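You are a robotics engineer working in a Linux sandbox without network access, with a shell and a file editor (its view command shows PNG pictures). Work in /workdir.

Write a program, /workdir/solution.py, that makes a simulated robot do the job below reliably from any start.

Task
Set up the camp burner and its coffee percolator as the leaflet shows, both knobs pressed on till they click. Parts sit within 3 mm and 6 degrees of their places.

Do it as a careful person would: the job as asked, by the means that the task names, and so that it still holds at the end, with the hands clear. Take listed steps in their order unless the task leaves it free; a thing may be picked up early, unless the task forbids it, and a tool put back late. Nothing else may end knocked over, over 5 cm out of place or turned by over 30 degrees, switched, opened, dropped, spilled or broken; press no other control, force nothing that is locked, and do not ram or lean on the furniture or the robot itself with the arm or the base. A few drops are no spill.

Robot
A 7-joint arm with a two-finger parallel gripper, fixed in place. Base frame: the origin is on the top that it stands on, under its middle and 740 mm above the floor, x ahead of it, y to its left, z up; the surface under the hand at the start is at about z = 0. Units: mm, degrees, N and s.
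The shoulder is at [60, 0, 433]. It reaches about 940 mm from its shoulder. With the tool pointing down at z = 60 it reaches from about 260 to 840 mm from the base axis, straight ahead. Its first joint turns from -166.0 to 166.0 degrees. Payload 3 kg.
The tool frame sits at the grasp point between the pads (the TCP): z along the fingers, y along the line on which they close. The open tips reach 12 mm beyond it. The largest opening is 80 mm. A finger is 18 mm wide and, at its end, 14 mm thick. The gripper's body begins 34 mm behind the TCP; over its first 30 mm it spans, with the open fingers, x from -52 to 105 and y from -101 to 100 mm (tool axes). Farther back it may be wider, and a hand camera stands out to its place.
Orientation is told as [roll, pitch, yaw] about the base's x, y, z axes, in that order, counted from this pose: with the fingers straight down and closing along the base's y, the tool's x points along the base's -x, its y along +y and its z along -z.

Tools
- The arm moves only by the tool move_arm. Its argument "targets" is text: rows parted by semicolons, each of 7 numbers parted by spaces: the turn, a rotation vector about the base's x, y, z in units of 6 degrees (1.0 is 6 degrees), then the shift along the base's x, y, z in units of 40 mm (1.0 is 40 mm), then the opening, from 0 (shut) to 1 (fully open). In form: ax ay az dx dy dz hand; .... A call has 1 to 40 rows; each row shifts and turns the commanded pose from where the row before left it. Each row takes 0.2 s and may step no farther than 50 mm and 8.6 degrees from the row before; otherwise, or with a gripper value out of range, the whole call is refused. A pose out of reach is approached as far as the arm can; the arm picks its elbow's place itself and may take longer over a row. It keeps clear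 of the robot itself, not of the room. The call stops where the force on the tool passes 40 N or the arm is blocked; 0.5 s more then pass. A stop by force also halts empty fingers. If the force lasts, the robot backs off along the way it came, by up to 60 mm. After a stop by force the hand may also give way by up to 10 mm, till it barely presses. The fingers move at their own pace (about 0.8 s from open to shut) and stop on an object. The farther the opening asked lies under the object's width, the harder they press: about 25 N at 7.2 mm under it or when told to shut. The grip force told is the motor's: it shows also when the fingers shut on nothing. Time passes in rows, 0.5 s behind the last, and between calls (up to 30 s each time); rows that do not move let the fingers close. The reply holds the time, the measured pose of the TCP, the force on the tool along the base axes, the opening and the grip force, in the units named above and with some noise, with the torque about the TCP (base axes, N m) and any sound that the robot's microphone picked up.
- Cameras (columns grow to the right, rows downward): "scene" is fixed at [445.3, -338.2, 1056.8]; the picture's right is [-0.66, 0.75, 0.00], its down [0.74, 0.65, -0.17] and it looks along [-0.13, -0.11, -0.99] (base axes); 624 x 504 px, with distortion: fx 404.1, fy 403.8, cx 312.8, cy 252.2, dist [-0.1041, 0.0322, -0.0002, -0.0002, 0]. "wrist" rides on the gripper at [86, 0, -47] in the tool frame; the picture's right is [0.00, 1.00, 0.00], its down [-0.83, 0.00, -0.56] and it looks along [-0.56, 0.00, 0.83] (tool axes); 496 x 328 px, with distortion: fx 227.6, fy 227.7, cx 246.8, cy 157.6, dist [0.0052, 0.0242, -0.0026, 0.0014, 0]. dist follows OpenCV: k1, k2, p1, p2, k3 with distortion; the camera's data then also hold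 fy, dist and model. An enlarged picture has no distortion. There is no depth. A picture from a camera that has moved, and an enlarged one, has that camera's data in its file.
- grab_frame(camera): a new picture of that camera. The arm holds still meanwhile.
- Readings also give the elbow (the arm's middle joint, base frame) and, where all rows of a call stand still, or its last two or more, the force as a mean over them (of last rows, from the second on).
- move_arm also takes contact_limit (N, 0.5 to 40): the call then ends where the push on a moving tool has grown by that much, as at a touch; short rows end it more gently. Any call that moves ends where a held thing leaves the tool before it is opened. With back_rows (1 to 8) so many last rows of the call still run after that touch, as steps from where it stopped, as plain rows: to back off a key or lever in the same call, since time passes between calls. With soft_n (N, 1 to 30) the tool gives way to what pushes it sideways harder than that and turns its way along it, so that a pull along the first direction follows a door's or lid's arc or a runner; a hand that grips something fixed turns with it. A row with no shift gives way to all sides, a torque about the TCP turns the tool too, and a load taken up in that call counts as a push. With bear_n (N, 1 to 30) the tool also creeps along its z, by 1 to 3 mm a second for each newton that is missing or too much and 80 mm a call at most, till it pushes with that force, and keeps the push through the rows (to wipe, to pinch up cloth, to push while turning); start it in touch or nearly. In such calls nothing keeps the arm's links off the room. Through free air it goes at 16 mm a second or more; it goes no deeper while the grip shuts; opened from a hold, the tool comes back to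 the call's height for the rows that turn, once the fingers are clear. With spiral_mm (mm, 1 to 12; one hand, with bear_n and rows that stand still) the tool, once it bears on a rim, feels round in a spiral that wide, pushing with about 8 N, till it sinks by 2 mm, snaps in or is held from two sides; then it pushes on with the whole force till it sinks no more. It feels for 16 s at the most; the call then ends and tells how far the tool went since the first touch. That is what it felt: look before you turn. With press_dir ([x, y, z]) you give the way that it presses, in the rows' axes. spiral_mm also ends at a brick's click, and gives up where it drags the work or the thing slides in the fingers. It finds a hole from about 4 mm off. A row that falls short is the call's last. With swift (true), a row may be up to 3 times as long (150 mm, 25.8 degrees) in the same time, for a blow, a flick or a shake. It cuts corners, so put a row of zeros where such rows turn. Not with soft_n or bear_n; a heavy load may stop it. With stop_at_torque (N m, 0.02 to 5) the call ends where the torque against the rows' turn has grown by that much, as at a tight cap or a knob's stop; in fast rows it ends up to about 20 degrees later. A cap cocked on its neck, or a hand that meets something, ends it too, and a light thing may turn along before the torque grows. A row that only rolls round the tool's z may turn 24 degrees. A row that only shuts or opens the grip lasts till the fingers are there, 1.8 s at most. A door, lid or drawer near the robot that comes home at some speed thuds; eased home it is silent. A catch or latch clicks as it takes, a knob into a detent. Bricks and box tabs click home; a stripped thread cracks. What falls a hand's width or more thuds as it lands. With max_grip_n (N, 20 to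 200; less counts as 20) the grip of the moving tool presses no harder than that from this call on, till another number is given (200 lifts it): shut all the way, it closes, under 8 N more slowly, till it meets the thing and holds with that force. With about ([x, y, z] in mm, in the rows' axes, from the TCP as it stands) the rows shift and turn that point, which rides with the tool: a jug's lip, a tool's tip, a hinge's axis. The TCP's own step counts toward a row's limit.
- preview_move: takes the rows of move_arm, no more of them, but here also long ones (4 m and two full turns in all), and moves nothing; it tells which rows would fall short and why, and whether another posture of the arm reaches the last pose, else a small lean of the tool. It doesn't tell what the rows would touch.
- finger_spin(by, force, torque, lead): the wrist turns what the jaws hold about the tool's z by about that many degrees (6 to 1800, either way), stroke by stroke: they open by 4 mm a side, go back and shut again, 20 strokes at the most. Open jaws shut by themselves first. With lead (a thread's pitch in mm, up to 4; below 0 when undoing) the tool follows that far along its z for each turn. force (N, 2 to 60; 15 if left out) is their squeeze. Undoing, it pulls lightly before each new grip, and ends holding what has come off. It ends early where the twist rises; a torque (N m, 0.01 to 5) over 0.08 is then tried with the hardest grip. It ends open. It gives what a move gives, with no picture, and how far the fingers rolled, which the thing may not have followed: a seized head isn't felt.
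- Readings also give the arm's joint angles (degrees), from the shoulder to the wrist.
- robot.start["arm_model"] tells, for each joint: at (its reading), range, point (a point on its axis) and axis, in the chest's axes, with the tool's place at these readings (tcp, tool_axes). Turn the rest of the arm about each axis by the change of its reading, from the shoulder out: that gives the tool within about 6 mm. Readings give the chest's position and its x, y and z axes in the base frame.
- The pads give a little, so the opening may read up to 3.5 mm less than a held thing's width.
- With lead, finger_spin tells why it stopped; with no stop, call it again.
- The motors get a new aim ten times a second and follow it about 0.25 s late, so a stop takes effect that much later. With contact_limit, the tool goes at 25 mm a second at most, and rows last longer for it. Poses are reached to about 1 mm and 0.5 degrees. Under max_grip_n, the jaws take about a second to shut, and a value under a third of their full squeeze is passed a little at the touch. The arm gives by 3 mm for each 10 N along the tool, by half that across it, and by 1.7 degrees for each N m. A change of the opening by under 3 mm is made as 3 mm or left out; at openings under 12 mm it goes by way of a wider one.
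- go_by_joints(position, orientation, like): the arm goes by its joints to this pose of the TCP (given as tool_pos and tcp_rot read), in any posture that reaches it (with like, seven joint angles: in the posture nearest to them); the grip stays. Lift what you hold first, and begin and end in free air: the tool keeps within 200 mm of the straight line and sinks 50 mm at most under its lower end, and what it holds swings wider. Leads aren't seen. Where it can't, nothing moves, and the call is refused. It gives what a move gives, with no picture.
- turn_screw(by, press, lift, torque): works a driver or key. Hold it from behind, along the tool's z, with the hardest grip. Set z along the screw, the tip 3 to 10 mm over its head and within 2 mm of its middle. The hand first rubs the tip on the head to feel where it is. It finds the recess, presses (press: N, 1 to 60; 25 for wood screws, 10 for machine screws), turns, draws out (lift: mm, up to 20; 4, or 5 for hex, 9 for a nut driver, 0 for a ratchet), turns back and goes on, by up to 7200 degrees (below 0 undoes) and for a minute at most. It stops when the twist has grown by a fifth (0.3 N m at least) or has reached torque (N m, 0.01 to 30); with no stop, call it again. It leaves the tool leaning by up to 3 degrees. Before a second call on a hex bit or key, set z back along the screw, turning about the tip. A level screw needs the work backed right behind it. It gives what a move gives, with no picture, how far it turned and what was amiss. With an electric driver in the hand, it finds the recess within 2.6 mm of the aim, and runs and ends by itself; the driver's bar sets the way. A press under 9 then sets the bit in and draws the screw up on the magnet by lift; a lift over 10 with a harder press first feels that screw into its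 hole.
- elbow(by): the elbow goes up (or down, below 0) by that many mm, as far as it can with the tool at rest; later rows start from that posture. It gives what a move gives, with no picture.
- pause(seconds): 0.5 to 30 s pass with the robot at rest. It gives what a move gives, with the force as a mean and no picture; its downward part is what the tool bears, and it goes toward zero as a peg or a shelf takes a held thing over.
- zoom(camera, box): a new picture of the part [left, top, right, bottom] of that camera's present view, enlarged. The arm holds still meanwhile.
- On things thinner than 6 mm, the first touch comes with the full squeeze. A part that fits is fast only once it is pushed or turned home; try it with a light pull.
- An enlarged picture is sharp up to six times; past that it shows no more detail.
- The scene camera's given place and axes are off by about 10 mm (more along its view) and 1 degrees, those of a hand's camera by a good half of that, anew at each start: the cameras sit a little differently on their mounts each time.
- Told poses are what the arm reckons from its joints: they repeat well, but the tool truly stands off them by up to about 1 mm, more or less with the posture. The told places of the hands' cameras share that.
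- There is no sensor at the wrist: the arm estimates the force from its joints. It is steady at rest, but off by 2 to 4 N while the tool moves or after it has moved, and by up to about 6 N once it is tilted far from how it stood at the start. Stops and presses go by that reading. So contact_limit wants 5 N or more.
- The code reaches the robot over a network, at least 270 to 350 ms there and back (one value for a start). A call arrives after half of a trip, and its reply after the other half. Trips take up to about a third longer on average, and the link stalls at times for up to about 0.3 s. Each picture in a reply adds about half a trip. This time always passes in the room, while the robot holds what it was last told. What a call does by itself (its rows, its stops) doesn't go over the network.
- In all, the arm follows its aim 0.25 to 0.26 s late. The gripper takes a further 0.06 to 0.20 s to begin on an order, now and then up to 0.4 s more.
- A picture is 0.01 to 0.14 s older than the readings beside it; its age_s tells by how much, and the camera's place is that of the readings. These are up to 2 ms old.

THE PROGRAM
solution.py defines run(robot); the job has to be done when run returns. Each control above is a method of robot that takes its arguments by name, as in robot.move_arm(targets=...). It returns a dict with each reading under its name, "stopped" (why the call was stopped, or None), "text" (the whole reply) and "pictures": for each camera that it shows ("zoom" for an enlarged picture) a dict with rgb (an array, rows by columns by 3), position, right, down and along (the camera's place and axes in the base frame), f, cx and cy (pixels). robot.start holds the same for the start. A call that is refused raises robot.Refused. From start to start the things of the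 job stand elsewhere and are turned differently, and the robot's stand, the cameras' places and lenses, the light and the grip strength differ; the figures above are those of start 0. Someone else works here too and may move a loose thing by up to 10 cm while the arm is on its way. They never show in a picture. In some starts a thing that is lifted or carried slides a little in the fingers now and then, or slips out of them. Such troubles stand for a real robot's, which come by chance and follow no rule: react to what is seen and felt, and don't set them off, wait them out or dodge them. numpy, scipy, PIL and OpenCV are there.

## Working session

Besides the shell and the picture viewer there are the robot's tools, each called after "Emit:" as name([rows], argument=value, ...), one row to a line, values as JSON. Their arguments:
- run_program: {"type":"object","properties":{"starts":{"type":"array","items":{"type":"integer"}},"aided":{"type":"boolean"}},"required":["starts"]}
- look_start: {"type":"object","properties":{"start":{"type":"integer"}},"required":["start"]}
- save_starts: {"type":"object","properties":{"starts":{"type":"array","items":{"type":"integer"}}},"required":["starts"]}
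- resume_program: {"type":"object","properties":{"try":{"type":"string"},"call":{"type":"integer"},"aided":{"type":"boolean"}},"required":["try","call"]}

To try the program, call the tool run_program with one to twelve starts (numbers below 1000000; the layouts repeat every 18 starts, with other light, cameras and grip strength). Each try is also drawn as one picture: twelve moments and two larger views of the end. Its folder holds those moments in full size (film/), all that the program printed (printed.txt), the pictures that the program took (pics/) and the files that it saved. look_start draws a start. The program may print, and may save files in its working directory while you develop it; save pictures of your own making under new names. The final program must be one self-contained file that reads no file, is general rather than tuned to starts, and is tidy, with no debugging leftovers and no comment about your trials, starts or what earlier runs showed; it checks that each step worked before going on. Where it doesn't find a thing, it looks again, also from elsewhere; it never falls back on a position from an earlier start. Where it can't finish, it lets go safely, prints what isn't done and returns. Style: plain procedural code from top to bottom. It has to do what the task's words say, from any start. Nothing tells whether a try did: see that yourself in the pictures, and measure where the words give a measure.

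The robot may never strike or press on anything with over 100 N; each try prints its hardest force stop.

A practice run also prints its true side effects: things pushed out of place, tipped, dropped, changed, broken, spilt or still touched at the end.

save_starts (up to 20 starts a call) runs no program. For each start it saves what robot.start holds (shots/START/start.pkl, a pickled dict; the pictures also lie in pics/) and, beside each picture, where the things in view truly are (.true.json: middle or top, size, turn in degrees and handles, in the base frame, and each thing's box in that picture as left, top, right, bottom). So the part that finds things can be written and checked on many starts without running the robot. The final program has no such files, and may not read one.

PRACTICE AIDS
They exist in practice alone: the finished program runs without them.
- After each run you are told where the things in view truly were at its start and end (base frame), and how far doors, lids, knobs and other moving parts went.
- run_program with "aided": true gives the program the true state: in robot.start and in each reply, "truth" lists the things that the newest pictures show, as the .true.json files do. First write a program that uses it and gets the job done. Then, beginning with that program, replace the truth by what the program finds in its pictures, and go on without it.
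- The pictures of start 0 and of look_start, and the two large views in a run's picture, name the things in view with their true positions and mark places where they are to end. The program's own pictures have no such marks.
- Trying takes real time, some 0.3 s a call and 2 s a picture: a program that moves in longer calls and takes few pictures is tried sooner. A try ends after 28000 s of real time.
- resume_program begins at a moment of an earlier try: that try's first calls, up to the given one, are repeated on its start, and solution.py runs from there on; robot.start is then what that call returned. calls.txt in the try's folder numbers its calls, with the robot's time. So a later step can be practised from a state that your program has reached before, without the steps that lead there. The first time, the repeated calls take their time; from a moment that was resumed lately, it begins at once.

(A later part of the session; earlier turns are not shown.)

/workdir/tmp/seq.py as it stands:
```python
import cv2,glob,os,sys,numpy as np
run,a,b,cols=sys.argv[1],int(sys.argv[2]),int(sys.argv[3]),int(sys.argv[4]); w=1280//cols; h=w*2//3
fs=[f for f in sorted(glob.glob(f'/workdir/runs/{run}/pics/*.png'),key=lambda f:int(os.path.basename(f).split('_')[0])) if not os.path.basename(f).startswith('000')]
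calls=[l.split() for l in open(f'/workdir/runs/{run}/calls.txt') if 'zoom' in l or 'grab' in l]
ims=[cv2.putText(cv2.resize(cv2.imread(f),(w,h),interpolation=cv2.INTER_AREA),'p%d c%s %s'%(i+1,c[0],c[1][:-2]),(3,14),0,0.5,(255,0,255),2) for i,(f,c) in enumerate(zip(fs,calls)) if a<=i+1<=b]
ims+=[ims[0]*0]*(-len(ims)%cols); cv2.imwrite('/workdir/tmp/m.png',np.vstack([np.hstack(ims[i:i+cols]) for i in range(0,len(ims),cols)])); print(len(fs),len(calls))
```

Emit:
run_program(starts=[185,186,187,188,189,190,191,192,193,194,195,196])

```text
start 185: the program ran to its end; ended at 1023 s after 454 calls; force stops 1, the hardest at 50 N; side effects: none; picture: runs/074_start185/film.png
truly, at the start (base frame, mm): camp burner middle [214.0, -485.0, 24.0], turned 84.0 degrees; burner head middle [353.0, -752.0, 21.0], turned 133.0 degrees; burner cap middle [76.0, -818.0, 13.0], turned 15.0 degrees; pot support middle [320.0, -650.0, 35.0], turned 90.0 degrees; pot support middle [270.0, -650.0, 35.0], turned 90.0 degrees; pot support middle [220.0, -650.0, 35.0], turned 90.0 degrees; coffee pot middle [136.0, -338.0, 68.0], turned -179.0 degrees; pump stem middle [200.0, -737.0, 68.0], turned 58.0 degrees; coffee basket middle [281.0, -84.0, 23.0], turned -65.0 degrees; spreader plate middle [370.0, -195.0, 11.0], turned 7.0 degrees; pot lid middle [338.0, -316.0, 19.0], turned 173.0 degrees; gas knob middle [282.0, -600.0, 16.0], turned 98.0 degrees; lid knob middle [164.0, -661.0, 21.0], turned 32.0 degrees; percolator leaflet middle [-96.0, -596.0, 133.0], turned 99.0 degrees
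truly, at the end (base frame, mm): camp burner middle [214.0, -485.0, 24.0], turned 84.0 degrees; pot support middle [221.0, -448.0, 61.0], turned 54.0 degrees; pot support middle [214.0, -522.0, 61.0], turned -66.0 degrees; pot support middle [153.0, -478.0, 61.0], turned 174.0 degrees; coffee pot middle [195.0, -471.0, 138.0], turned 86.0 degrees; pot lid middle [195.0, -482.0, 203.0], turned 65.0 degrees; gas knob middle [285.0, -493.0, 34.0], turned 2.0 degrees; lid knob middle [195.0, -482.0, 215.0], turned -139.0 degrees; percolator leaflet middle [-96.0, -596.0, 133.0], turned 99.0 degrees; burner board middle [220.0, -707.0, 12.0], turned 90.0 degrees; coffee pot board middle [220.0, -248.0, 4.0], turned 90.0 degrees

start 186: the program ran to its end; ended at 724 s after 353 calls; force stops 1, the hardest at 101 N; side effects: none; picture: runs/074_start186/film.png
truly, at the start (base frame, mm): camp burner middle [454.0, -203.0, 24.0], turned 0.0 degrees; burner head middle [223.0, -310.0, 23.0], turned 0.0 degrees; burner cap middle [156.0, -205.0, 16.0], turned -4.0 degrees; pot support middle [300.0, -320.0, 35.0], turned 0.0 degrees; pot support middle [300.0, -270.0, 35.0], turned 0.0 degrees; pot support middle [300.0, -220.0, 35.0], turned 0.0 degrees; coffee pot middle [666.0, -134.0, 68.0], turned 28.0 degrees; pump stem middle [220.0, -59.0, 64.0], turned -84.0 degrees; coffee basket middle [801.0, -204.0, 27.0], turned -2.0 degrees; spreader plate middle [824.0, -335.0, 14.0], turned -78.0 degrees; pot lid middle [602.0, -303.0, 19.0], turned -88.0 degrees; gas knob middle [369.0, -352.0, 12.0], turned 105.0 degrees; lid knob middle [342.0, -169.0, 21.0], turned -106.0 degrees; percolator leaflet middle [381.0, 90.0, 133.0], turned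 5.0 degrees; coffee pot board middle [709.0, -206.0, 4.0], turned -2.0 degrees; burner board middle [243.0, -220.0, 12.0], turned 0.0 degrees
truly, at the end (base frame, mm): camp burner middle [454.0, -203.0, 24.0], turned 0.0 degrees; burner head middle [454.0, -185.0, 48.0], turned 105.0 degrees; burner cap middle [455.0, -185.0, 63.0], turned -5.0 degrees; pot support middle [491.0, -207.0, 61.0], turned -30.0 degrees; pot support middle [416.0, -207.0, 61.0], turned -150.0 degrees; pot support middle [454.0, -141.0, 61.0], turned 90.0 degrees; coffee pot middle [550.0, -44.0, 47.0], turned 18.0 degrees; pot lid middle [549.0, 56.0, 15.0], turned 92.0 degrees; gas knob middle [454.0, -275.0, 34.0], turned -178.0 degrees; lid knob middle [367.0, -190.0, 19.0], turned -94.0 degrees; burner board middle [243.0, -220.0, 12.0], turned 0.0 degrees; percolator leaflet middle [377.0, 135.0, 133.0], turned 15.0 degrees; coffee pot board middle [709.0, -206.0, 4.0], turned -2.0 degrees; yellow cloth middle [13.0, -274.0, 19.0], its own corners [[4.0, -279.0, 1.0], [99.0, -268.0, 6.0], [94.0, -253.0, 23.0], [-61.0, -348.0, 1.0]], 29% lying open
Not done: lid knob

start 187: the program ran to its end; ended at 875 s after 432 calls; force stops 0; side effects: none; picture: runs/074_start187/film.png
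truly, at the start (base frame, mm): camp burner middle [483.0, -184.0, 24.0], turned 133.0 degrees; burner head middle [701.0, -440.0, 21.0], turned 61.0 degrees; burner cap middle [671.0, -169.0, 13.0], turned 121.0 degrees; pot support middle [688.0, -243.0, 35.0], turned 135.0 degrees; pot support middle [652.0, -278.0, 35.0], turned 135.0 degrees; pot support middle [616.0, -313.0, 35.0], turned 135.0 degrees; coffee pot middle [313.0, -102.0, 68.0], turned 165.0 degrees; pump stem middle [550.0, -314.0, 68.0], turned 136.0 degrees; coffee basket middle [262.0, 42.0, 27.0], turned 135.0 degrees; spreader plate middle [344.0, 165.0, 13.0], turned 57.0 degrees; pot lid middle [426.0, -9.0, 19.0], turned 135.0 degrees; gas knob middle [618.0, -437.0, 16.0], turned -37.0 degrees; lid knob middle [834.0, -325.0, 18.0], turned -112.0 degrees; coffee pot board middle [331.0, -20.0, 4.0], turned 135.0 degrees; burner board middle [657.0, -354.0, 12.0], turned 135.0 degrees; percolator leaflet middle [293.0, -439.0, 133.0], turned 153.0 degrees
truly, at the end (base frame, mm): camp burner middle [483.0, -184.0, 24.0], turned 133.0 degrees; pot support middle [460.0, -154.0, 61.0], turned 103.0 degrees; pot support middle [512.0, -209.0, 61.0], turned -17.0 degrees; pot support middle [438.0, -226.0, 61.0], turned -136.0 degrees; coffee pot middle [461.0, -188.0, 138.0], turned 135.0 degrees; pot lid middle [470.0, -196.0, 203.0], turned 90.0 degrees; gas knob middle [535.0, -134.0, 34.0], turned 36.0 degrees; lid knob middle [470.0, -196.0, 215.0], turned 31.0 degrees; percolator leaflet middle [293.0, -439.0, 133.0], turned 153.0 degrees; burner board middle [657.0, -354.0, 12.0], turned 135.0 degrees; coffee pot board middle [331.0, -20.0, 4.0], turned 135.0 degrees

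start 188: the program ran to its end; ended at 537 s after 170 calls; force stops 0; side effects: none; picture: runs/074_start188/film.png
truly, at the start (base frame, mm): camp burner middle [145.0, -485.0, 24.0], turned 90.0 degrees; burner head middle [290.0, -583.0, 13.0], turned -171.0 degrees; burner cap middle [24.0, -798.0, 13.0], turned -47.0 degrees; pot support middle [275.0, -651.0, 35.0], turned 87.0 degrees; pot support middle [225.0, -649.0, 35.0], turned 87.0 degrees; pot support middle [175.0, -646.0, 35.0], turned 87.0 degrees; coffee pot middle [86.0, -325.0, 68.0], turned 156.0 degrees; pump stem middle [162.0, -707.0, 68.0], turned -160.0 degrees; coffee basket middle [177.0, -156.0, 27.0], turned 89.0 degrees; spreader plate middle [299.0, -139.0, 14.0], turned -3.0 degrees; pot lid middle [287.0, -315.0, 19.0], turned 117.0 degrees; gas knob middle [100.0, -806.0, 16.0], turned 17.0 degrees; lid knob middle [188.0, -807.0, 21.0], turned 25.0 degrees; coffee pot board middle [181.0, -248.0, 4.0], turned 89.0 degrees
truly, at the end (base frame, mm): camp burner middle [145.0, -485.0, 24.0], turned 90.0 degrees; burner head middle [290.0, -583.0, 13.0], turned -171.0 degrees; burner cap middle [24.0, -798.0, 13.0], turned -47.0 degrees; pot support middle [275.0, -651.0, 35.0], turned 87.0 degrees; pot support middle [225.0, -649.0, 35.0], turned 87.0 degrees; pot support middle [175.0, -646.0, 35.0], turned 87.0 degrees; coffee pot middle [86.0, -325.0, 68.0], turned 156.0 degrees; pump stem middle [162.0, -707.0, 68.0], turned -160.0 degrees; coffee basket middle [177.0, -156.0, 27.0], turned 89.0 degrees; spreader plate middle [299.0, -139.0, 14.0], turned -3.0 degrees; pot lid middle [287.0, -315.0, 19.0], turned 117.0 degrees; gas knob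 middle [83.0, -564.0, 8.0], turned 169.0 degrees; lid knob middle [188.0, -807.0, 21.0], turned 25.0 degrees
Not done: gas knob, burner head, burner cap, support 1, support 2, support 3, pot, pump stem, basket, spreader plate, lid, lid knob

start 189: the program ran to its end; ended at 824 s after 394 calls; force stops 1, the hardest at 40 N; side effects: none; picture: runs/074_start189/film.png
truly, at the start (base frame, mm): camp burner middle [199.0, -480.0, 24.0], turned 88.0 degrees; burner head middle [123.0, -719.0, 21.0], turned 3.0 degrees; burner cap middle [75.0, -800.0, 13.0], turned -27.0 degrees; pot support middle [320.0, -650.0, 35.0], turned 90.0 degrees; pot support middle [270.0, -650.0, 35.0], turned 90.0 degrees; pot support middle [220.0, -650.0, 35.0], turned 90.0 degrees; coffee pot middle [150.0, -293.0, 68.0], turned 120.0 degrees; pump stem middle [94.0, -633.0, 68.0], turned -150.0 degrees; coffee basket middle [215.0, -156.0, 27.0], turned 90.0 degrees; spreader plate middle [311.0, -143.0, 14.0], turned -101.0 degrees; pot lid middle [341.0, -315.0, 19.0], turned 141.0 degrees; gas knob middle [266.0, -799.0, 16.0], turned 69.0 degrees; lid knob middle [221.0, -595.0, 21.0], turned -24.0 degrees; coffee pot board middle [220.0, -248.0, 4.0], turned 90.0 degrees
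truly, at the end (base frame, mm): camp burner middle [199.0, -480.0, 24.0], turned 88.0 degrees; pot support middle [204.0, -442.0, 61.0], turned 58.0 degrees; pot support middle [201.0, -517.0, 61.0], turned -62.0 degrees; pot support middle [137.0, -478.0, 61.0], turned 178.0 degrees; coffee pot middle [182.0, -469.0, 138.0], turned 88.0 degrees; pot lid middle [181.0, -480.0, 203.0], turned -72.0 degrees; gas knob middle [271.0, -482.0, 34.0], turned -24.0 degrees; lid knob middle [181.0, -480.0, 215.0], turned -13.0 degrees; percolator leaflet middle [-119.0, -488.0, 133.0], turned 87.0 degrees; burner board middle [220.0, -707.0, 12.0], turned 90.0 degrees; coffee pot board middle [220.0, -248.0, 4.0], turned 90.0 degrees

start 190: the program ran to its end; ended at 833 s after 395 calls; force stops 0; side effects: none; picture: runs/074_start190/film.png
truly, at the start (base frame, mm): camp burner middle [189.0, -497.0, 24.0], turned 91.0 degrees; burner head middle [341.0, -737.0, 22.0], turned 147.0 degrees; burner cap middle [197.0, -732.0, 16.0], turned -72.0 degrees; pot support middle [320.0, -662.0, 35.0], turned 87.0 degrees; pot support middle [270.0, -659.0, 35.0], turned 87.0 degrees; pot support middle [220.0, -657.0, 35.0], turned 87.0 degrees; coffee pot middle [128.0, -293.0, 68.0], turned 112.0 degrees; pump stem middle [136.0, -645.0, 68.0], turned 87.0 degrees; coffee basket middle [212.0, -166.0, 27.0], turned 82.0 degrees; spreader plate middle [340.0, -165.0, 14.0], turned -7.0 degrees; pot lid middle [300.0, -334.0, 19.0], turned -152.0 degrees; gas knob middle [180.0, -808.0, 16.0], turned -146.0 degrees; lid knob middle [117.0, -761.0, 21.0], turned -141.0 degrees; coffee pot board middle [204.0, -258.0, 4.0], turned 82.0 degrees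; percolator leaflet middle [-124.0, -480.0, 133.0], turned 103.0 degrees
truly, at the end (base frame, mm): camp burner middle [189.0, -497.0, 24.0], turned 91.0 degrees; pot support middle [192.0, -460.0, 61.0], turned 61.0 degrees; pot support middle [193.0, -534.0, 61.0], turned -60.0 degrees; pot support middle [128.0, -498.0, 61.0], turned -180.0 degrees; coffee pot middle [171.0, -487.0, 138.0], turned 87.0 degrees; pot lid middle [171.0, -498.0, 203.0], turned 175.0 degrees; gas knob middle [261.0, -496.0, 34.0], turned 140.0 degrees; lid knob middle [171.0, -498.0, 215.0], turned 159.0 degrees; burner board middle [217.0, -714.0, 12.0], turned 87.0 degrees; percolator leaflet middle [-124.0, -480.0, 133.0], turned 103.0 degrees; coffee pot board middle [204.0, -258.0, 4.0], turned 82.0 degrees

start 191: the program ran to its end; ended at 754 s after 369 calls; force stops 0; side effects: none; picture: runs/074_start191/film.png
truly, at the start (base frame, mm): camp burner middle [150.0, -481.0, 24.0], turned 93.0 degrees; burner head middle [74.0, -640.0, 21.0], turned 128.0 degrees; burner cap middle [46.0, -743.0, 16.0], turned 61.0 degrees; pot support middle [255.0, -640.0, 35.0], turned 98.0 degrees; pot support middle [205.0, -646.0, 35.0], turned 98.0 degrees; pot support middle [155.0, -653.0, 35.0], turned 98.0 degrees; coffee pot middle [100.0, -293.0, 68.0], turned 120.0 degrees; pump stem middle [158.0, -777.0, 68.0], turned 98.0 degrees; coffee basket middle [165.0, -156.0, 27.0], turned 90.0 degrees; spreader plate middle [272.0, -120.0, 14.0], turned 102.0 degrees; pot lid middle [245.0, -308.0, 19.0], turned 90.0 degrees; gas knob middle [288.0, -652.0, 16.0], turned -89.0 degrees; lid knob middle [223.0, -781.0, 21.0], turned 88.0 degrees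; coffee pot board middle [170.0, -248.0, 4.0], turned 90.0 degrees
truly, at the end (base frame, mm): camp burner middle [150.0, -481.0, 24.0], turned 93.0 degrees; pot support middle [152.0, -443.0, 61.0], turned 63.0 degrees; pot support middle [155.0, -519.0, 61.0], turned -57.0 degrees; pot support middle [89.0, -484.0, 61.0], turned -178.0 degrees; coffee pot middle [132.0, -471.0, 138.0], turned 93.0 degrees; pot lid middle [133.0, -482.0, 203.0], turned -117.0 degrees; gas knob middle [222.0, -477.0, 34.0], turned 94.0 degrees; lid knob middle [133.0, -482.0, 215.0], turned -29.0 degrees; burner board middle [163.0, -710.0, 12.0], turned 98.0 degrees; percolator leaflet middle [-139.0, -364.0, 133.0], turned 90.0 degrees; coffee pot board middle [170.0, -248.0, 4.0], turned 90.0 degrees

start 192: the program ran to its end; ended at 2221 s after 537 calls; force stops 0; side effects: none; picture: runs/074_start192/film.png
truly, at the start (base frame, mm): camp burner middle [162.0, -493.0, 24.0], turned -50.0 degrees; burner head middle [109.0, -308.0, 21.0], turned 135.0 degrees; burner cap middle [-131.0, -339.0, 16.0], turned -62.0 degrees; pot support middle [-16.0, -438.0, 35.0], turned -47.0 degrees; pot support middle [21.0, -404.0, 35.0], turned -47.0 degrees; pot support middle [57.0, -370.0, 35.0], turned -47.0 degrees; coffee pot middle [364.0, -576.0, 68.0], turned -13.0 degrees; pump stem middle [56.0, -243.0, 68.0], turned 16.0 degrees; coffee basket middle [420.0, -717.0, 27.0], turned -43.0 degrees; spreader plate middle [303.0, -758.0, 14.0], turned 12.0 degrees; pot lid middle [231.0, -653.0, 19.0], turned -142.0 degrees; gas knob middle [-72.0, -305.0, 16.0], turned 172.0 degrees; lid knob middle [6.0, -191.0, 21.0], turned -35.0 degrees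; burner board middle [18.0, -328.0, 12.0], turned -47.0 degrees; yellow cloth middle [-185.0, -203.0, 19.0], its own corners [[-194.0, -200.0, 1.0], [-119.0, -259.0, 6.0], [-112.0, -245.0, 23.0], [-290.0, -203.0, 1.0]], 29% lying open
truly, at the end (base frame, mm): camp burner middle [162.0, -493.0, 24.0], turned -50.0 degrees; burner head middle [176.0, -482.0, 48.0], turned -28.0 degrees; burner cap middle [176.0, -482.0, 63.0], turned -66.0 degrees; pot support middle [-16.0, -438.0, 35.0], turned -47.0 degrees; pot support middle [21.0, -404.0, 35.0], turned -47.0 degrees; pot support middle [58.0, -370.0, 35.0], turned -47.0 degrees; coffee pot middle [364.0, -576.0, 68.0], turned -13.0 degrees; pump stem middle [56.0, -243.0, 68.0], turned 16.0 degrees; coffee basket middle [420.0, -717.0, 27.0], turned -43.0 degrees; spreader plate middle [303.0, -758.0, 14.0], turned 12.0 degrees; pot lid middle [231.0, -653.0, 19.0], turned -142.0 degrees; gas knob middle [107.0, -539.0, 34.0], turned 156.0 degrees; lid knob middle [6.0, -191.0, 21.0], turned -35.0 degrees; burner board middle [18.0, -328.0, 12.0], turned -47.0 degrees; yellow cloth middle [-185.0, -203.0, 19.0], its own corners [[-194.0, -200.0, 1.0], [-119.0, -259.0, 6.0], [-112.0, -245.0, 23.0], [-290.0, -203.0, 1.0]], 29% lying open
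Not done: support 1, support 2, support 3, pot, pump stem, basket, spreader plate, lid, lid knob

start 193: the program ran to its end; ended at 802 s after 388 calls; force stops 0; side effects: none; picture: runs/074_start193/film.png
truly, at the start (base frame, mm): camp burner middle [479.0, -178.0, 24.0], turned -179.0 degrees; burner head middle [175.0, -314.0, 22.0], turned -123.0 degrees; pot support middle [280.0, -337.0, 35.0], turned -8.0 degrees; pot support middle [287.0, -288.0, 35.0], turned -8.0 degrees; pot support middle [294.0, -238.0, 35.0], turned -8.0 degrees; coffee pot middle [656.0, -150.0, 68.0], turned 30.0 degrees; pump stem middle [324.0, -116.0, 68.0], turned -134.0 degrees; coffee basket middle [794.0, -215.0, 27.0], turned 0.0 degrees; spreader plate middle [803.0, -345.0, 14.0], turned -163.0 degrees; pot lid middle [642.0, -295.0, 19.0], turned 0.0 degrees; gas knob middle [174.0, -89.0, 16.0], turned -45.0 degrees; lid knob middle [247.0, -152.0, 21.0], turned -76.0 degrees; burner board middle [237.0, -230.0, 12.0], turned -8.0 degrees
truly, at the end (base frame, mm): camp burner middle [479.0, -178.0, 24.0], turned -179.0 degrees; pot support middle [517.0, -174.0, 61.0], turned 31.0 degrees; pot support middle [480.0, -239.0, 61.0], turned -89.0 degrees; coffee pot middle [469.0, -197.0, 138.0], turned -179.0 degrees; pot lid middle [480.0, -197.0, 203.0], turned -29.0 degrees; gas knob middle [478.0, -106.0, 34.0], turned 0.0 degrees; lid knob middle [480.0, -197.0, 215.0], turned -60.0 degrees; coffee pot board middle [702.0, -220.0, 4.0], turned 0.0 degrees; percolator leaflet middle [508.0, 75.0, 133.0], turned 3.0 degrees; burner board middle [237.0, -230.0, 12.0], turned -8.0 degrees

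start 194: the program ran to its end; ended at 788 s after 387 calls; force stops 0; side effects: none; picture: runs/074_start194/film.png
truly, at the start (base frame, mm): camp burner middle [461.0, -215.0, 24.0], turned 6.0 degrees; burner head middle [206.0, -298.0, 23.0], turned -3.0 degrees; burner cap middle [140.0, -198.0, 16.0], turned -125.0 degrees; pot support middle [283.0, -312.0, 35.0], turned -3.0 degrees; pot support middle [286.0, -262.0, 35.0], turned -3.0 degrees; pot support middle [288.0, -212.0, 35.0], turned -3.0 degrees; coffee pot middle [663.0, -139.0, 68.0], turned 26.0 degrees; pump stem middle [293.0, -83.0, 68.0], turned 163.0 degrees; coffee basket middle [795.0, -214.0, 27.0], turned -4.0 degrees; spreader plate middle [760.0, -327.0, 14.0], turned 153.0 degrees; pot lid middle [638.0, -283.0, 19.0], turned -4.0 degrees; gas knob middle [229.0, -75.0, 16.0], turned -20.0 degrees; lid knob middle [224.0, -163.0, 21.0], turned 33.0 degrees; percolator leaflet middle [505.0, 140.0, 133.0], turned 3.0 degrees; burner board middle [231.0, -209.0, 12.0], turned -3.0 degrees
truly, at the end (base frame, mm): camp burner middle [461.0, -215.0, 24.0], turned 6.0 degrees; pot support middle [499.0, -215.0, 61.0], turned -25.0 degrees; pot support middle [424.0, -222.0, 61.0], turned -144.0 degrees; pot support middle [455.0, -153.0, 61.0], turned 96.0 degrees; coffee pot middle [470.0, -196.0, 138.0], turned 5.0 degrees; pot lid middle [460.0, -197.0, 203.0], turned 121.0 degrees; gas knob middle [468.0, -286.0, 34.0], turned -103.0 degrees; lid knob middle [460.0, -197.0, 215.0], turned 53.0 degrees; burner board middle [231.0, -209.0, 12.0], turned -3.0 degrees; percolator leaflet middle [505.0, 140.0, 133.0], turned 3.0 degrees; coffee pot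 board middle [703.0, -213.0, 4.0], turned -4.0 degrees

start 195: the program ran to its end; ended at 767 s after 365 calls; force stops 0; side effects: none; picture: runs/074_start195/film.png
truly, at the start (base frame, mm): camp burner middle [487.0, -193.0, 24.0], turned 130.0 degrees; burner head middle [801.0, -303.0, 21.0], turned 124.0 degrees; burner cap middle [568.0, -297.0, 16.0], turned -79.0 degrees; pot support middle [713.0, -219.0, 35.0], turned 131.0 degrees; pot support middle [675.0, -251.0, 35.0], turned 131.0 degrees; pot support middle [637.0, -284.0, 35.0], turned 131.0 degrees; coffee pot middle [289.0, -121.0, 68.0], turned 166.0 degrees; pump stem middle [578.0, -461.0, 64.0], turned -60.0 degrees; coffee basket middle [237.0, 22.0, 27.0], turned 136.0 degrees; spreader plate middle [315.0, 133.0, 14.0], turned -160.0 degrees; pot lid middle [436.0, -2.0, 19.0], turned 94.0 degrees; gas knob middle [742.0, -410.0, 16.0], turned -129.0 degrees; lid knob middle [514.0, -361.0, 19.0], turned -149.0 degrees; coffee pot board middle [306.0, -39.0, 4.0], turned 136.0 degrees; burner board middle [675.0, -328.0, 12.0], turned 131.0 degrees
truly, at the end (base frame, mm): camp burner middle [487.0, -193.0, 24.0], turned 130.0 degrees; pot support middle [466.0, -162.0, 61.0], turned 100.0 degrees; pot support middle [514.0, -220.0, 61.0], turned -20.0 degrees; pot support middle [441.0, -233.0, 61.0], turned -140.0 degrees; coffee pot middle [468.0, -196.0, 138.0], turned 129.0 degrees; pot lid middle [474.0, -205.0, 203.0], turned 73.0 degrees; gas knob middle [542.0, -147.0, 34.0], turned 121.0 degrees; lid knob middle [474.0, -205.0, 215.0], turned 175.0 degrees; percolator leaflet middle [309.0, -471.0, 133.0], turned 130.0 degrees; burner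 board middle [674.0, -328.0, 12.0], turned 131.0 degrees; coffee pot board middle [306.0, -39.0, 4.0], turned 136.0 degrees

start 196: the program ran to its end; ended at 891 s after 424 calls; force stops 0; side effects: none; picture: runs/074_start196/film.png
truly, at the start (base frame, mm): camp burner middle [145.0, -485.0, 24.0], turned 90.0 degrees; burner head middle [118.0, -641.0, 21.0], turned 50.0 degrees; burner cap middle [159.0, -788.0, 16.0], turned -109.0 degrees; pot support middle [283.0, -659.0, 35.0], turned 89.0 degrees; pot support middle [233.0, -658.0, 35.0], turned 89.0 degrees; pot support middle [183.0, -657.0, 35.0], turned 89.0 degrees; coffee pot middle [42.0, -337.0, 68.0], turned 175.0 degrees; pump stem middle [23.0, -808.0, 64.0], turned 157.0 degrees; coffee basket middle [165.0, -156.0, 27.0], turned 90.0 degrees; spreader plate middle [295.0, -162.0, 14.0], turned 148.0 degrees; pot lid middle [249.0, -335.0, 19.0], turned 143.0 degrees; gas knob middle [314.0, -690.0, 16.0], turned 4.0 degrees; lid knob middle [218.0, -608.0, 21.0], turned 100.0 degrees; coffee pot board middle [170.0, -248.0, 4.0], turned 90.0 degrees
truly, at the end (base frame, mm): camp burner middle [145.0, -485.0, 24.0], turned 90.0 degrees; pot support middle [149.0, -447.0, 61.0], turned 60.0 degrees; pot support middle [148.0, -523.0, 61.0], turned -60.0 degrees; pot support middle [84.0, -485.0, 61.0], turned -180.0 degrees; coffee pot middle [127.0, -475.0, 138.0], turned 90.0 degrees; pot lid middle [128.0, -486.0, 203.0], turned 113.0 degrees; gas knob middle [217.0, -485.0, 34.0], turned 5.0 degrees; lid knob middle [128.0, -486.0, 215.0], turned 160.0 degrees; percolator leaflet middle [-169.0, -454.0, 133.0], turned 83.0 degrees; burner board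 middle [182.0, -714.0, 12.0], turned 89.0 degrees; coffee pot board middle [170.0, -248.0, 4.0], turned 90.0 degrees
```

```bash
cd /workdir; for s in 186 188 192; do cat runs/074_start$s/printed.txt; done; awk 'NR>=285 {printf "%s:%s:%s ", $1,$2,substr($4,1,1)} END{print ""}' runs/074_start186/calls.txt; python3 tmp/seq.py 074_start186 88 120 5; cp tmp/m.png tmp/m1.png;  awk '{printf "%s:%s:%s ", $1,$2,substr($4,1,1)} END{print ""}' runs/074_start188/calls.txt; python3 tmp/seq.py 074_start188 20 80 8; cp tmp/m.png tmp/m2.png
```

```text
Not done: lid knob
Not done: gas knob, burner head, burner cap, support 1, support 2, support 3, pot, pump stem, basket, spreader plate, lid, lid knob
Not done: support 1, support 2, support 3, pot, pump stem, basket, spreader plate, lid, lid knob
285:588.5:m 286:590.8:m 287:591.2:z 288:591.9:z 289:593.6:m 290:595.1:m 291:596.6:m 292:598.9:m 293:600.1:m 294:603.0:m 295:603.4:z 296:606.1:m 297:608.4:m 298:608.7:g 299:609.3:z 300:614.0:m 301:616.2:m 302:616.6:p 303:617.0:z 304:619.1:m 305:620.8:m 306:622.5:m 307:624.0:m 308:626.4:m 309:631.3:m 310:633.5:m 311:633.9:z 312:634.7:z 313:636.4:m 314:637.9:m 315:639.4:m 316:641.4:m 317:642.9:m 318:645.7:m 319:646.1:z 320:647.6:m 321:649.9:m 322:650.3:g 323:650.9:z 324:659.3:g 325:660.9:g 326:662.6:g 327:664.0:g 328:665.6:g 329:667.2:g 330:668.5:g 331:669.7:g 332:671.8:m 333:672.2:p 334:672.6:z 335:676.1:m 336:676.5:p 337:676.9:z 338:678.9:m 339:680.7:m 340:682.4:m 341:684.6:m 342:687.1:m 343:701.1:m 344:702.7:g 345:704.4:g 346:706.0:g 347:707.2:g 348:708.5:g 349:709.8:g 350:716.8:m 351:718.1:m 352:721.0:m 353:724.2:m 
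96 96
1:2.1:m 2:4.2:m 3:6.5:m 4:6.8:g 5:9.0:z 6:9.7:z 7:11.7:m 8:14.0:m 9:14.3:g 10:16.4:z 11:19.8:m 12:22.1:m 13:22.4:g 14:22.9:z 15:25.2:m 16:27.5:m 17:27.9:z 18:30.8:m 19:33.0:m 20:33.4:z 21:41.3:m 22:43.6:m 23:43.9:z 24:55.1:m 25:57.3:m 26:57.7:g 27:61.0:z 28:68.5:z 29:73.5:z 30:75.3:z 31:77.1:z 32:78.5:z 33:80.6:z 34:82.5:z 35:88.9:m 36:91.2:m 37:91.5:g 38:97.6:z 39:98.9:z 40:100.0:z 41:101.0:z 42:102.5:z 43:104.9:z 44:107.2:m 45:109.4:m 46:109.8:g 47:110.5:z 48:120.8:m 49:123.1:m 50:123.5:p 51:123.8:z 52:125.7:m 53:127.4:m 54:129.0:m 55:130.3:m 56:132.8:m 57:139.8:m 58:142.0:m 59:142.4:z 60:143.1:z 61:144.9:m 62:146.4:m 63:147.9:m 64:149.5:m 65:150.8:m 66:153.7:m 67:154.0:z 68:160.6:m 69:162.9:m 70:163.2:z 71:171.2:m 72:173.5:m 73:173.8:z 74:178.2:m 75:180.5:m 76:180.8:z 77:182.6:m 78:184.9:m 79:185.2:g 80:189.9:m 81:192.2:m 82:192.5:z 83:196.0:m 84:198.2:m 85:198.6:z 86:205.6:m 87:207.8:m 88:208.2:z 89:241.5:m 90:243.8:m 91:244.1:g 92:252.5:m 93:254.8:m 94:255.1:g 95:261.2:m 96:263.5:m 97:263.9:g 98:271.5:m 99:273.8:m 100:274.1:g 101:283.6:m 102:285.9:m 103:286.2:g 104:294.5:m 105:296.8:m 106:297.2:g 107:304.6:m 108:306.9:m 109:307.2:g 110:316.9:m 111:319.2:m 112:319.6:g 113:328.9:m 114:331.2:m 115:331.5:g 116:339.8:m 117:342.0:m 118:342.4:g 119:350.0:m 120:352.3:m 121:352.6:g 122:358.1:m 123:360.4:m 124:360.7:g 125:367.0:m 126:369.3:m 127:369.6:g 128:378.8:m 129:381.1:m 130:381.4:g 131:388.9:m 132:391.1:m 133:391.5:g 134:397.9:m 135:400.2:m 136:400.5:g 137:409.3:m 138:411.6:m 139:411.9:g 140:421.6:m 141:423.9:m 142:424.3:g 143:433.0:m 144:435.2:m 145:435.6:g 146:445.7:m 147:448.0:m 148:448.3:g 149:455.8:m 150:458.0:m 151:458.4:g 152:467.7:m 153:470.0:m 154:470.3:g 155:478.8:m 156:481.1:m 157:481.4:g 158:490.6:m 159:492.9:m 160:493.2:g 161:501.6:m 162:503.9:m 163:504.3:g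 164:514.4:m 165:516.7:m 166:517.0:g 167:526.8:m 168:529.1:m 169:529.4:g 170:536.6:m 
66 66
```

View /workdir/runs/074_start186/film.png

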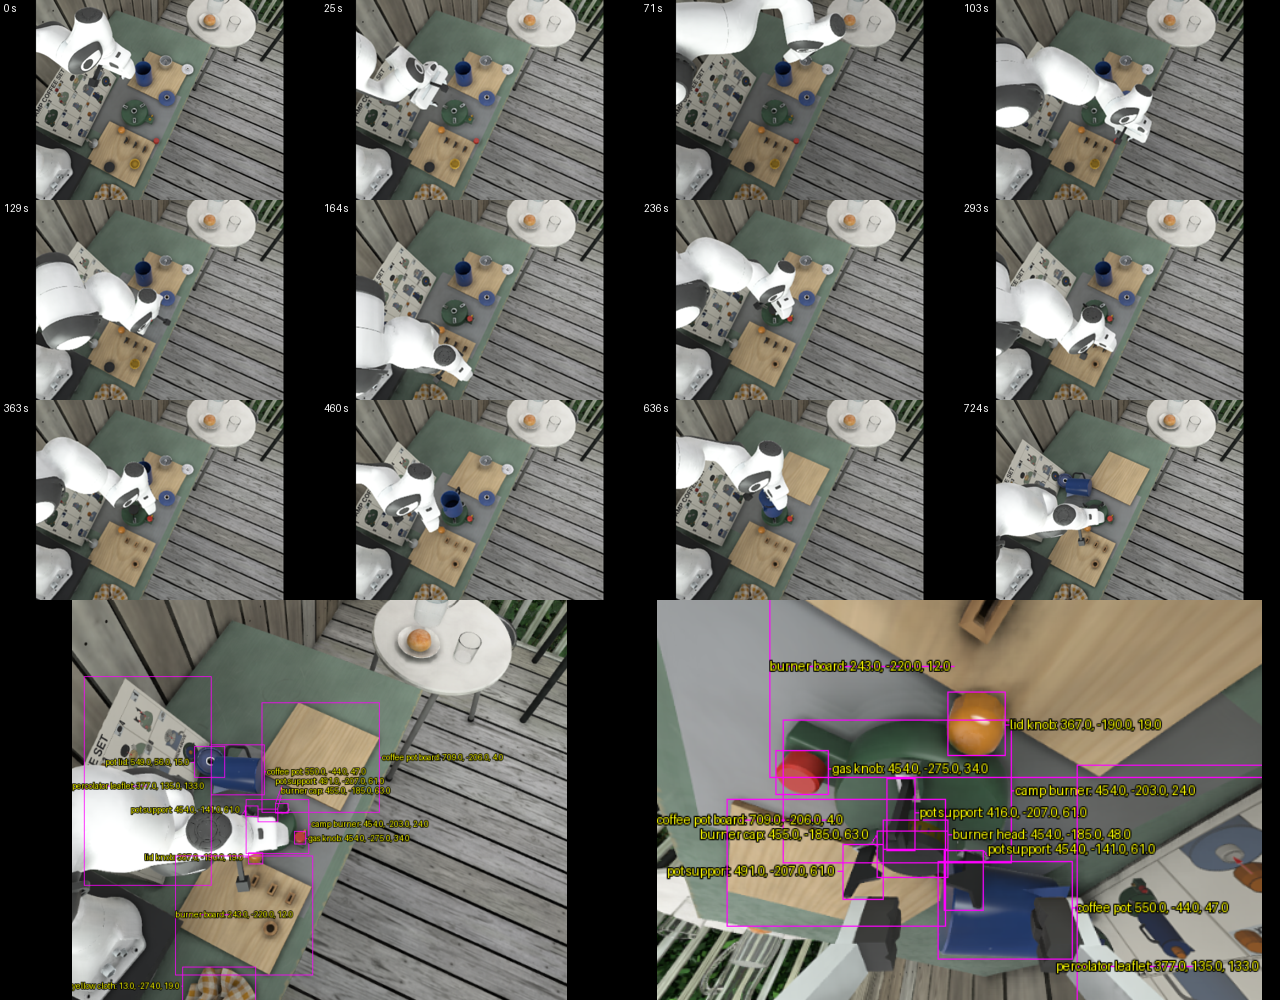

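View /workdir/tmp/m1.png

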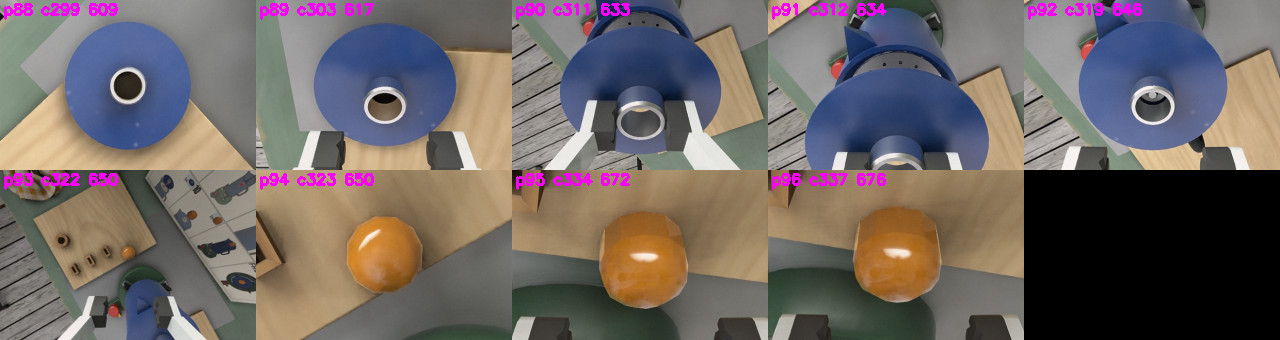

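```bash
cd /workdir && python3 tmp/seq.py 074_start188 1 12 4; cp tmp/m.png tmp/m2.png; python3 tmp/seq.py 074_start192 1 48 8; cp tmp/m.png tmp/m3.png; awk 'NR<140 {printf "%s:%s:%s ", $1,$2,substr($4,1,1)} END{print ""}' runs/074_start192/calls.txt
```

```text
66 66
236 236
1:2.1:m 2:5.3:m 3:7.5:m 4:7.8:g 5:10.0:z 6:14.7:m 7:16.9:m 8:17.2:g 9:17.7:z 10:19.9:m 11:22.1:m 12:22.4:z 13:25.6:m 14:27.8:m 15:28.1:z 16:36.7:m 17:38.9:m 18:39.2:z 19:51.1:m 20:53.3:m 21:53.6:g 22:56.5:z 23:63.1:z 24:68.9:z 25:70.5:z 26:71.9:z 27:73.5:z 28:75.2:z 29:76.9:z 30:82.3:m 31:84.5:m 32:84.8:g 33:90.8:z 34:92.2:z 35:93.3:z 36:94.5:z 37:96.2:z 38:98.9:z 39:100.9:m 40:103.1:m 41:103.4:g 42:103.9:z 43:104.7:z 44:105.3:z 45:106.0:z 46:106.7:z 47:111.6:m 48:113.8:m 49:114.2:p 50:114.4:z 51:116.3:m 52:117.9:m 53:119.5:m 54:121.1:m 55:123.5:m 56:130.1:m 57:132.3:m 58:132.6:z 59:133.2:z 60:134.9:g 61:136.2:g 62:137.5:g 63:138.8:g 64:140.1:g 65:141.3:g 66:142.4:g 67:144.2:m 68:144.5:g 69:146.8:z 70:150.8:m 71:153.1:m 72:153.3:z 73:153.9:z 74:155.8:m 75:157.2:m 76:158.7:m 77:160.1:m 78:162.7:m 79:168.6:m 80:170.8:m 81:172.1:m 82:174.3:m 83:174.6:z 84:175.3:z 85:177.1:m 86:178.5:m 87:179.9:m 88:181.4:m 89:184.0:m 90:185.2:m 91:187.5:m 92:187.8:z 93:188.4:z 94:190.2:m 95:191.7:m 96:193.2:m 97:195.2:m 98:196.6:m 99:199.4:m 100:199.7:z 101:201.6:m 102:203.8:m 103:205.4:m 104:207.3:m 105:208.9:m 106:210.5:m 107:212.1:m 108:214.7:m 109:215.0:z 110:218.4:m 111:220.6:m 112:220.9:g 113:221.4:z 114:222.1:z 115:222.7:z 116:223.3:z 117:224.0:z 118:224.7:z 119:233.2:z 120:235.6:z 121:237.9:z 122:268.3:z 123:278.6:z 124:290.9:z 125:321.3:z 126:334.3:z 127:345.2:z 128:375.7:z 129:386.2:z 130:396.6:z 131:410.5:m 132:412.7:m 133:413.0:z 134:420.3:m 135:422.6:m 136:422.9:z 137:426.5:m 138:428.7:m 139:429.0:z 
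```

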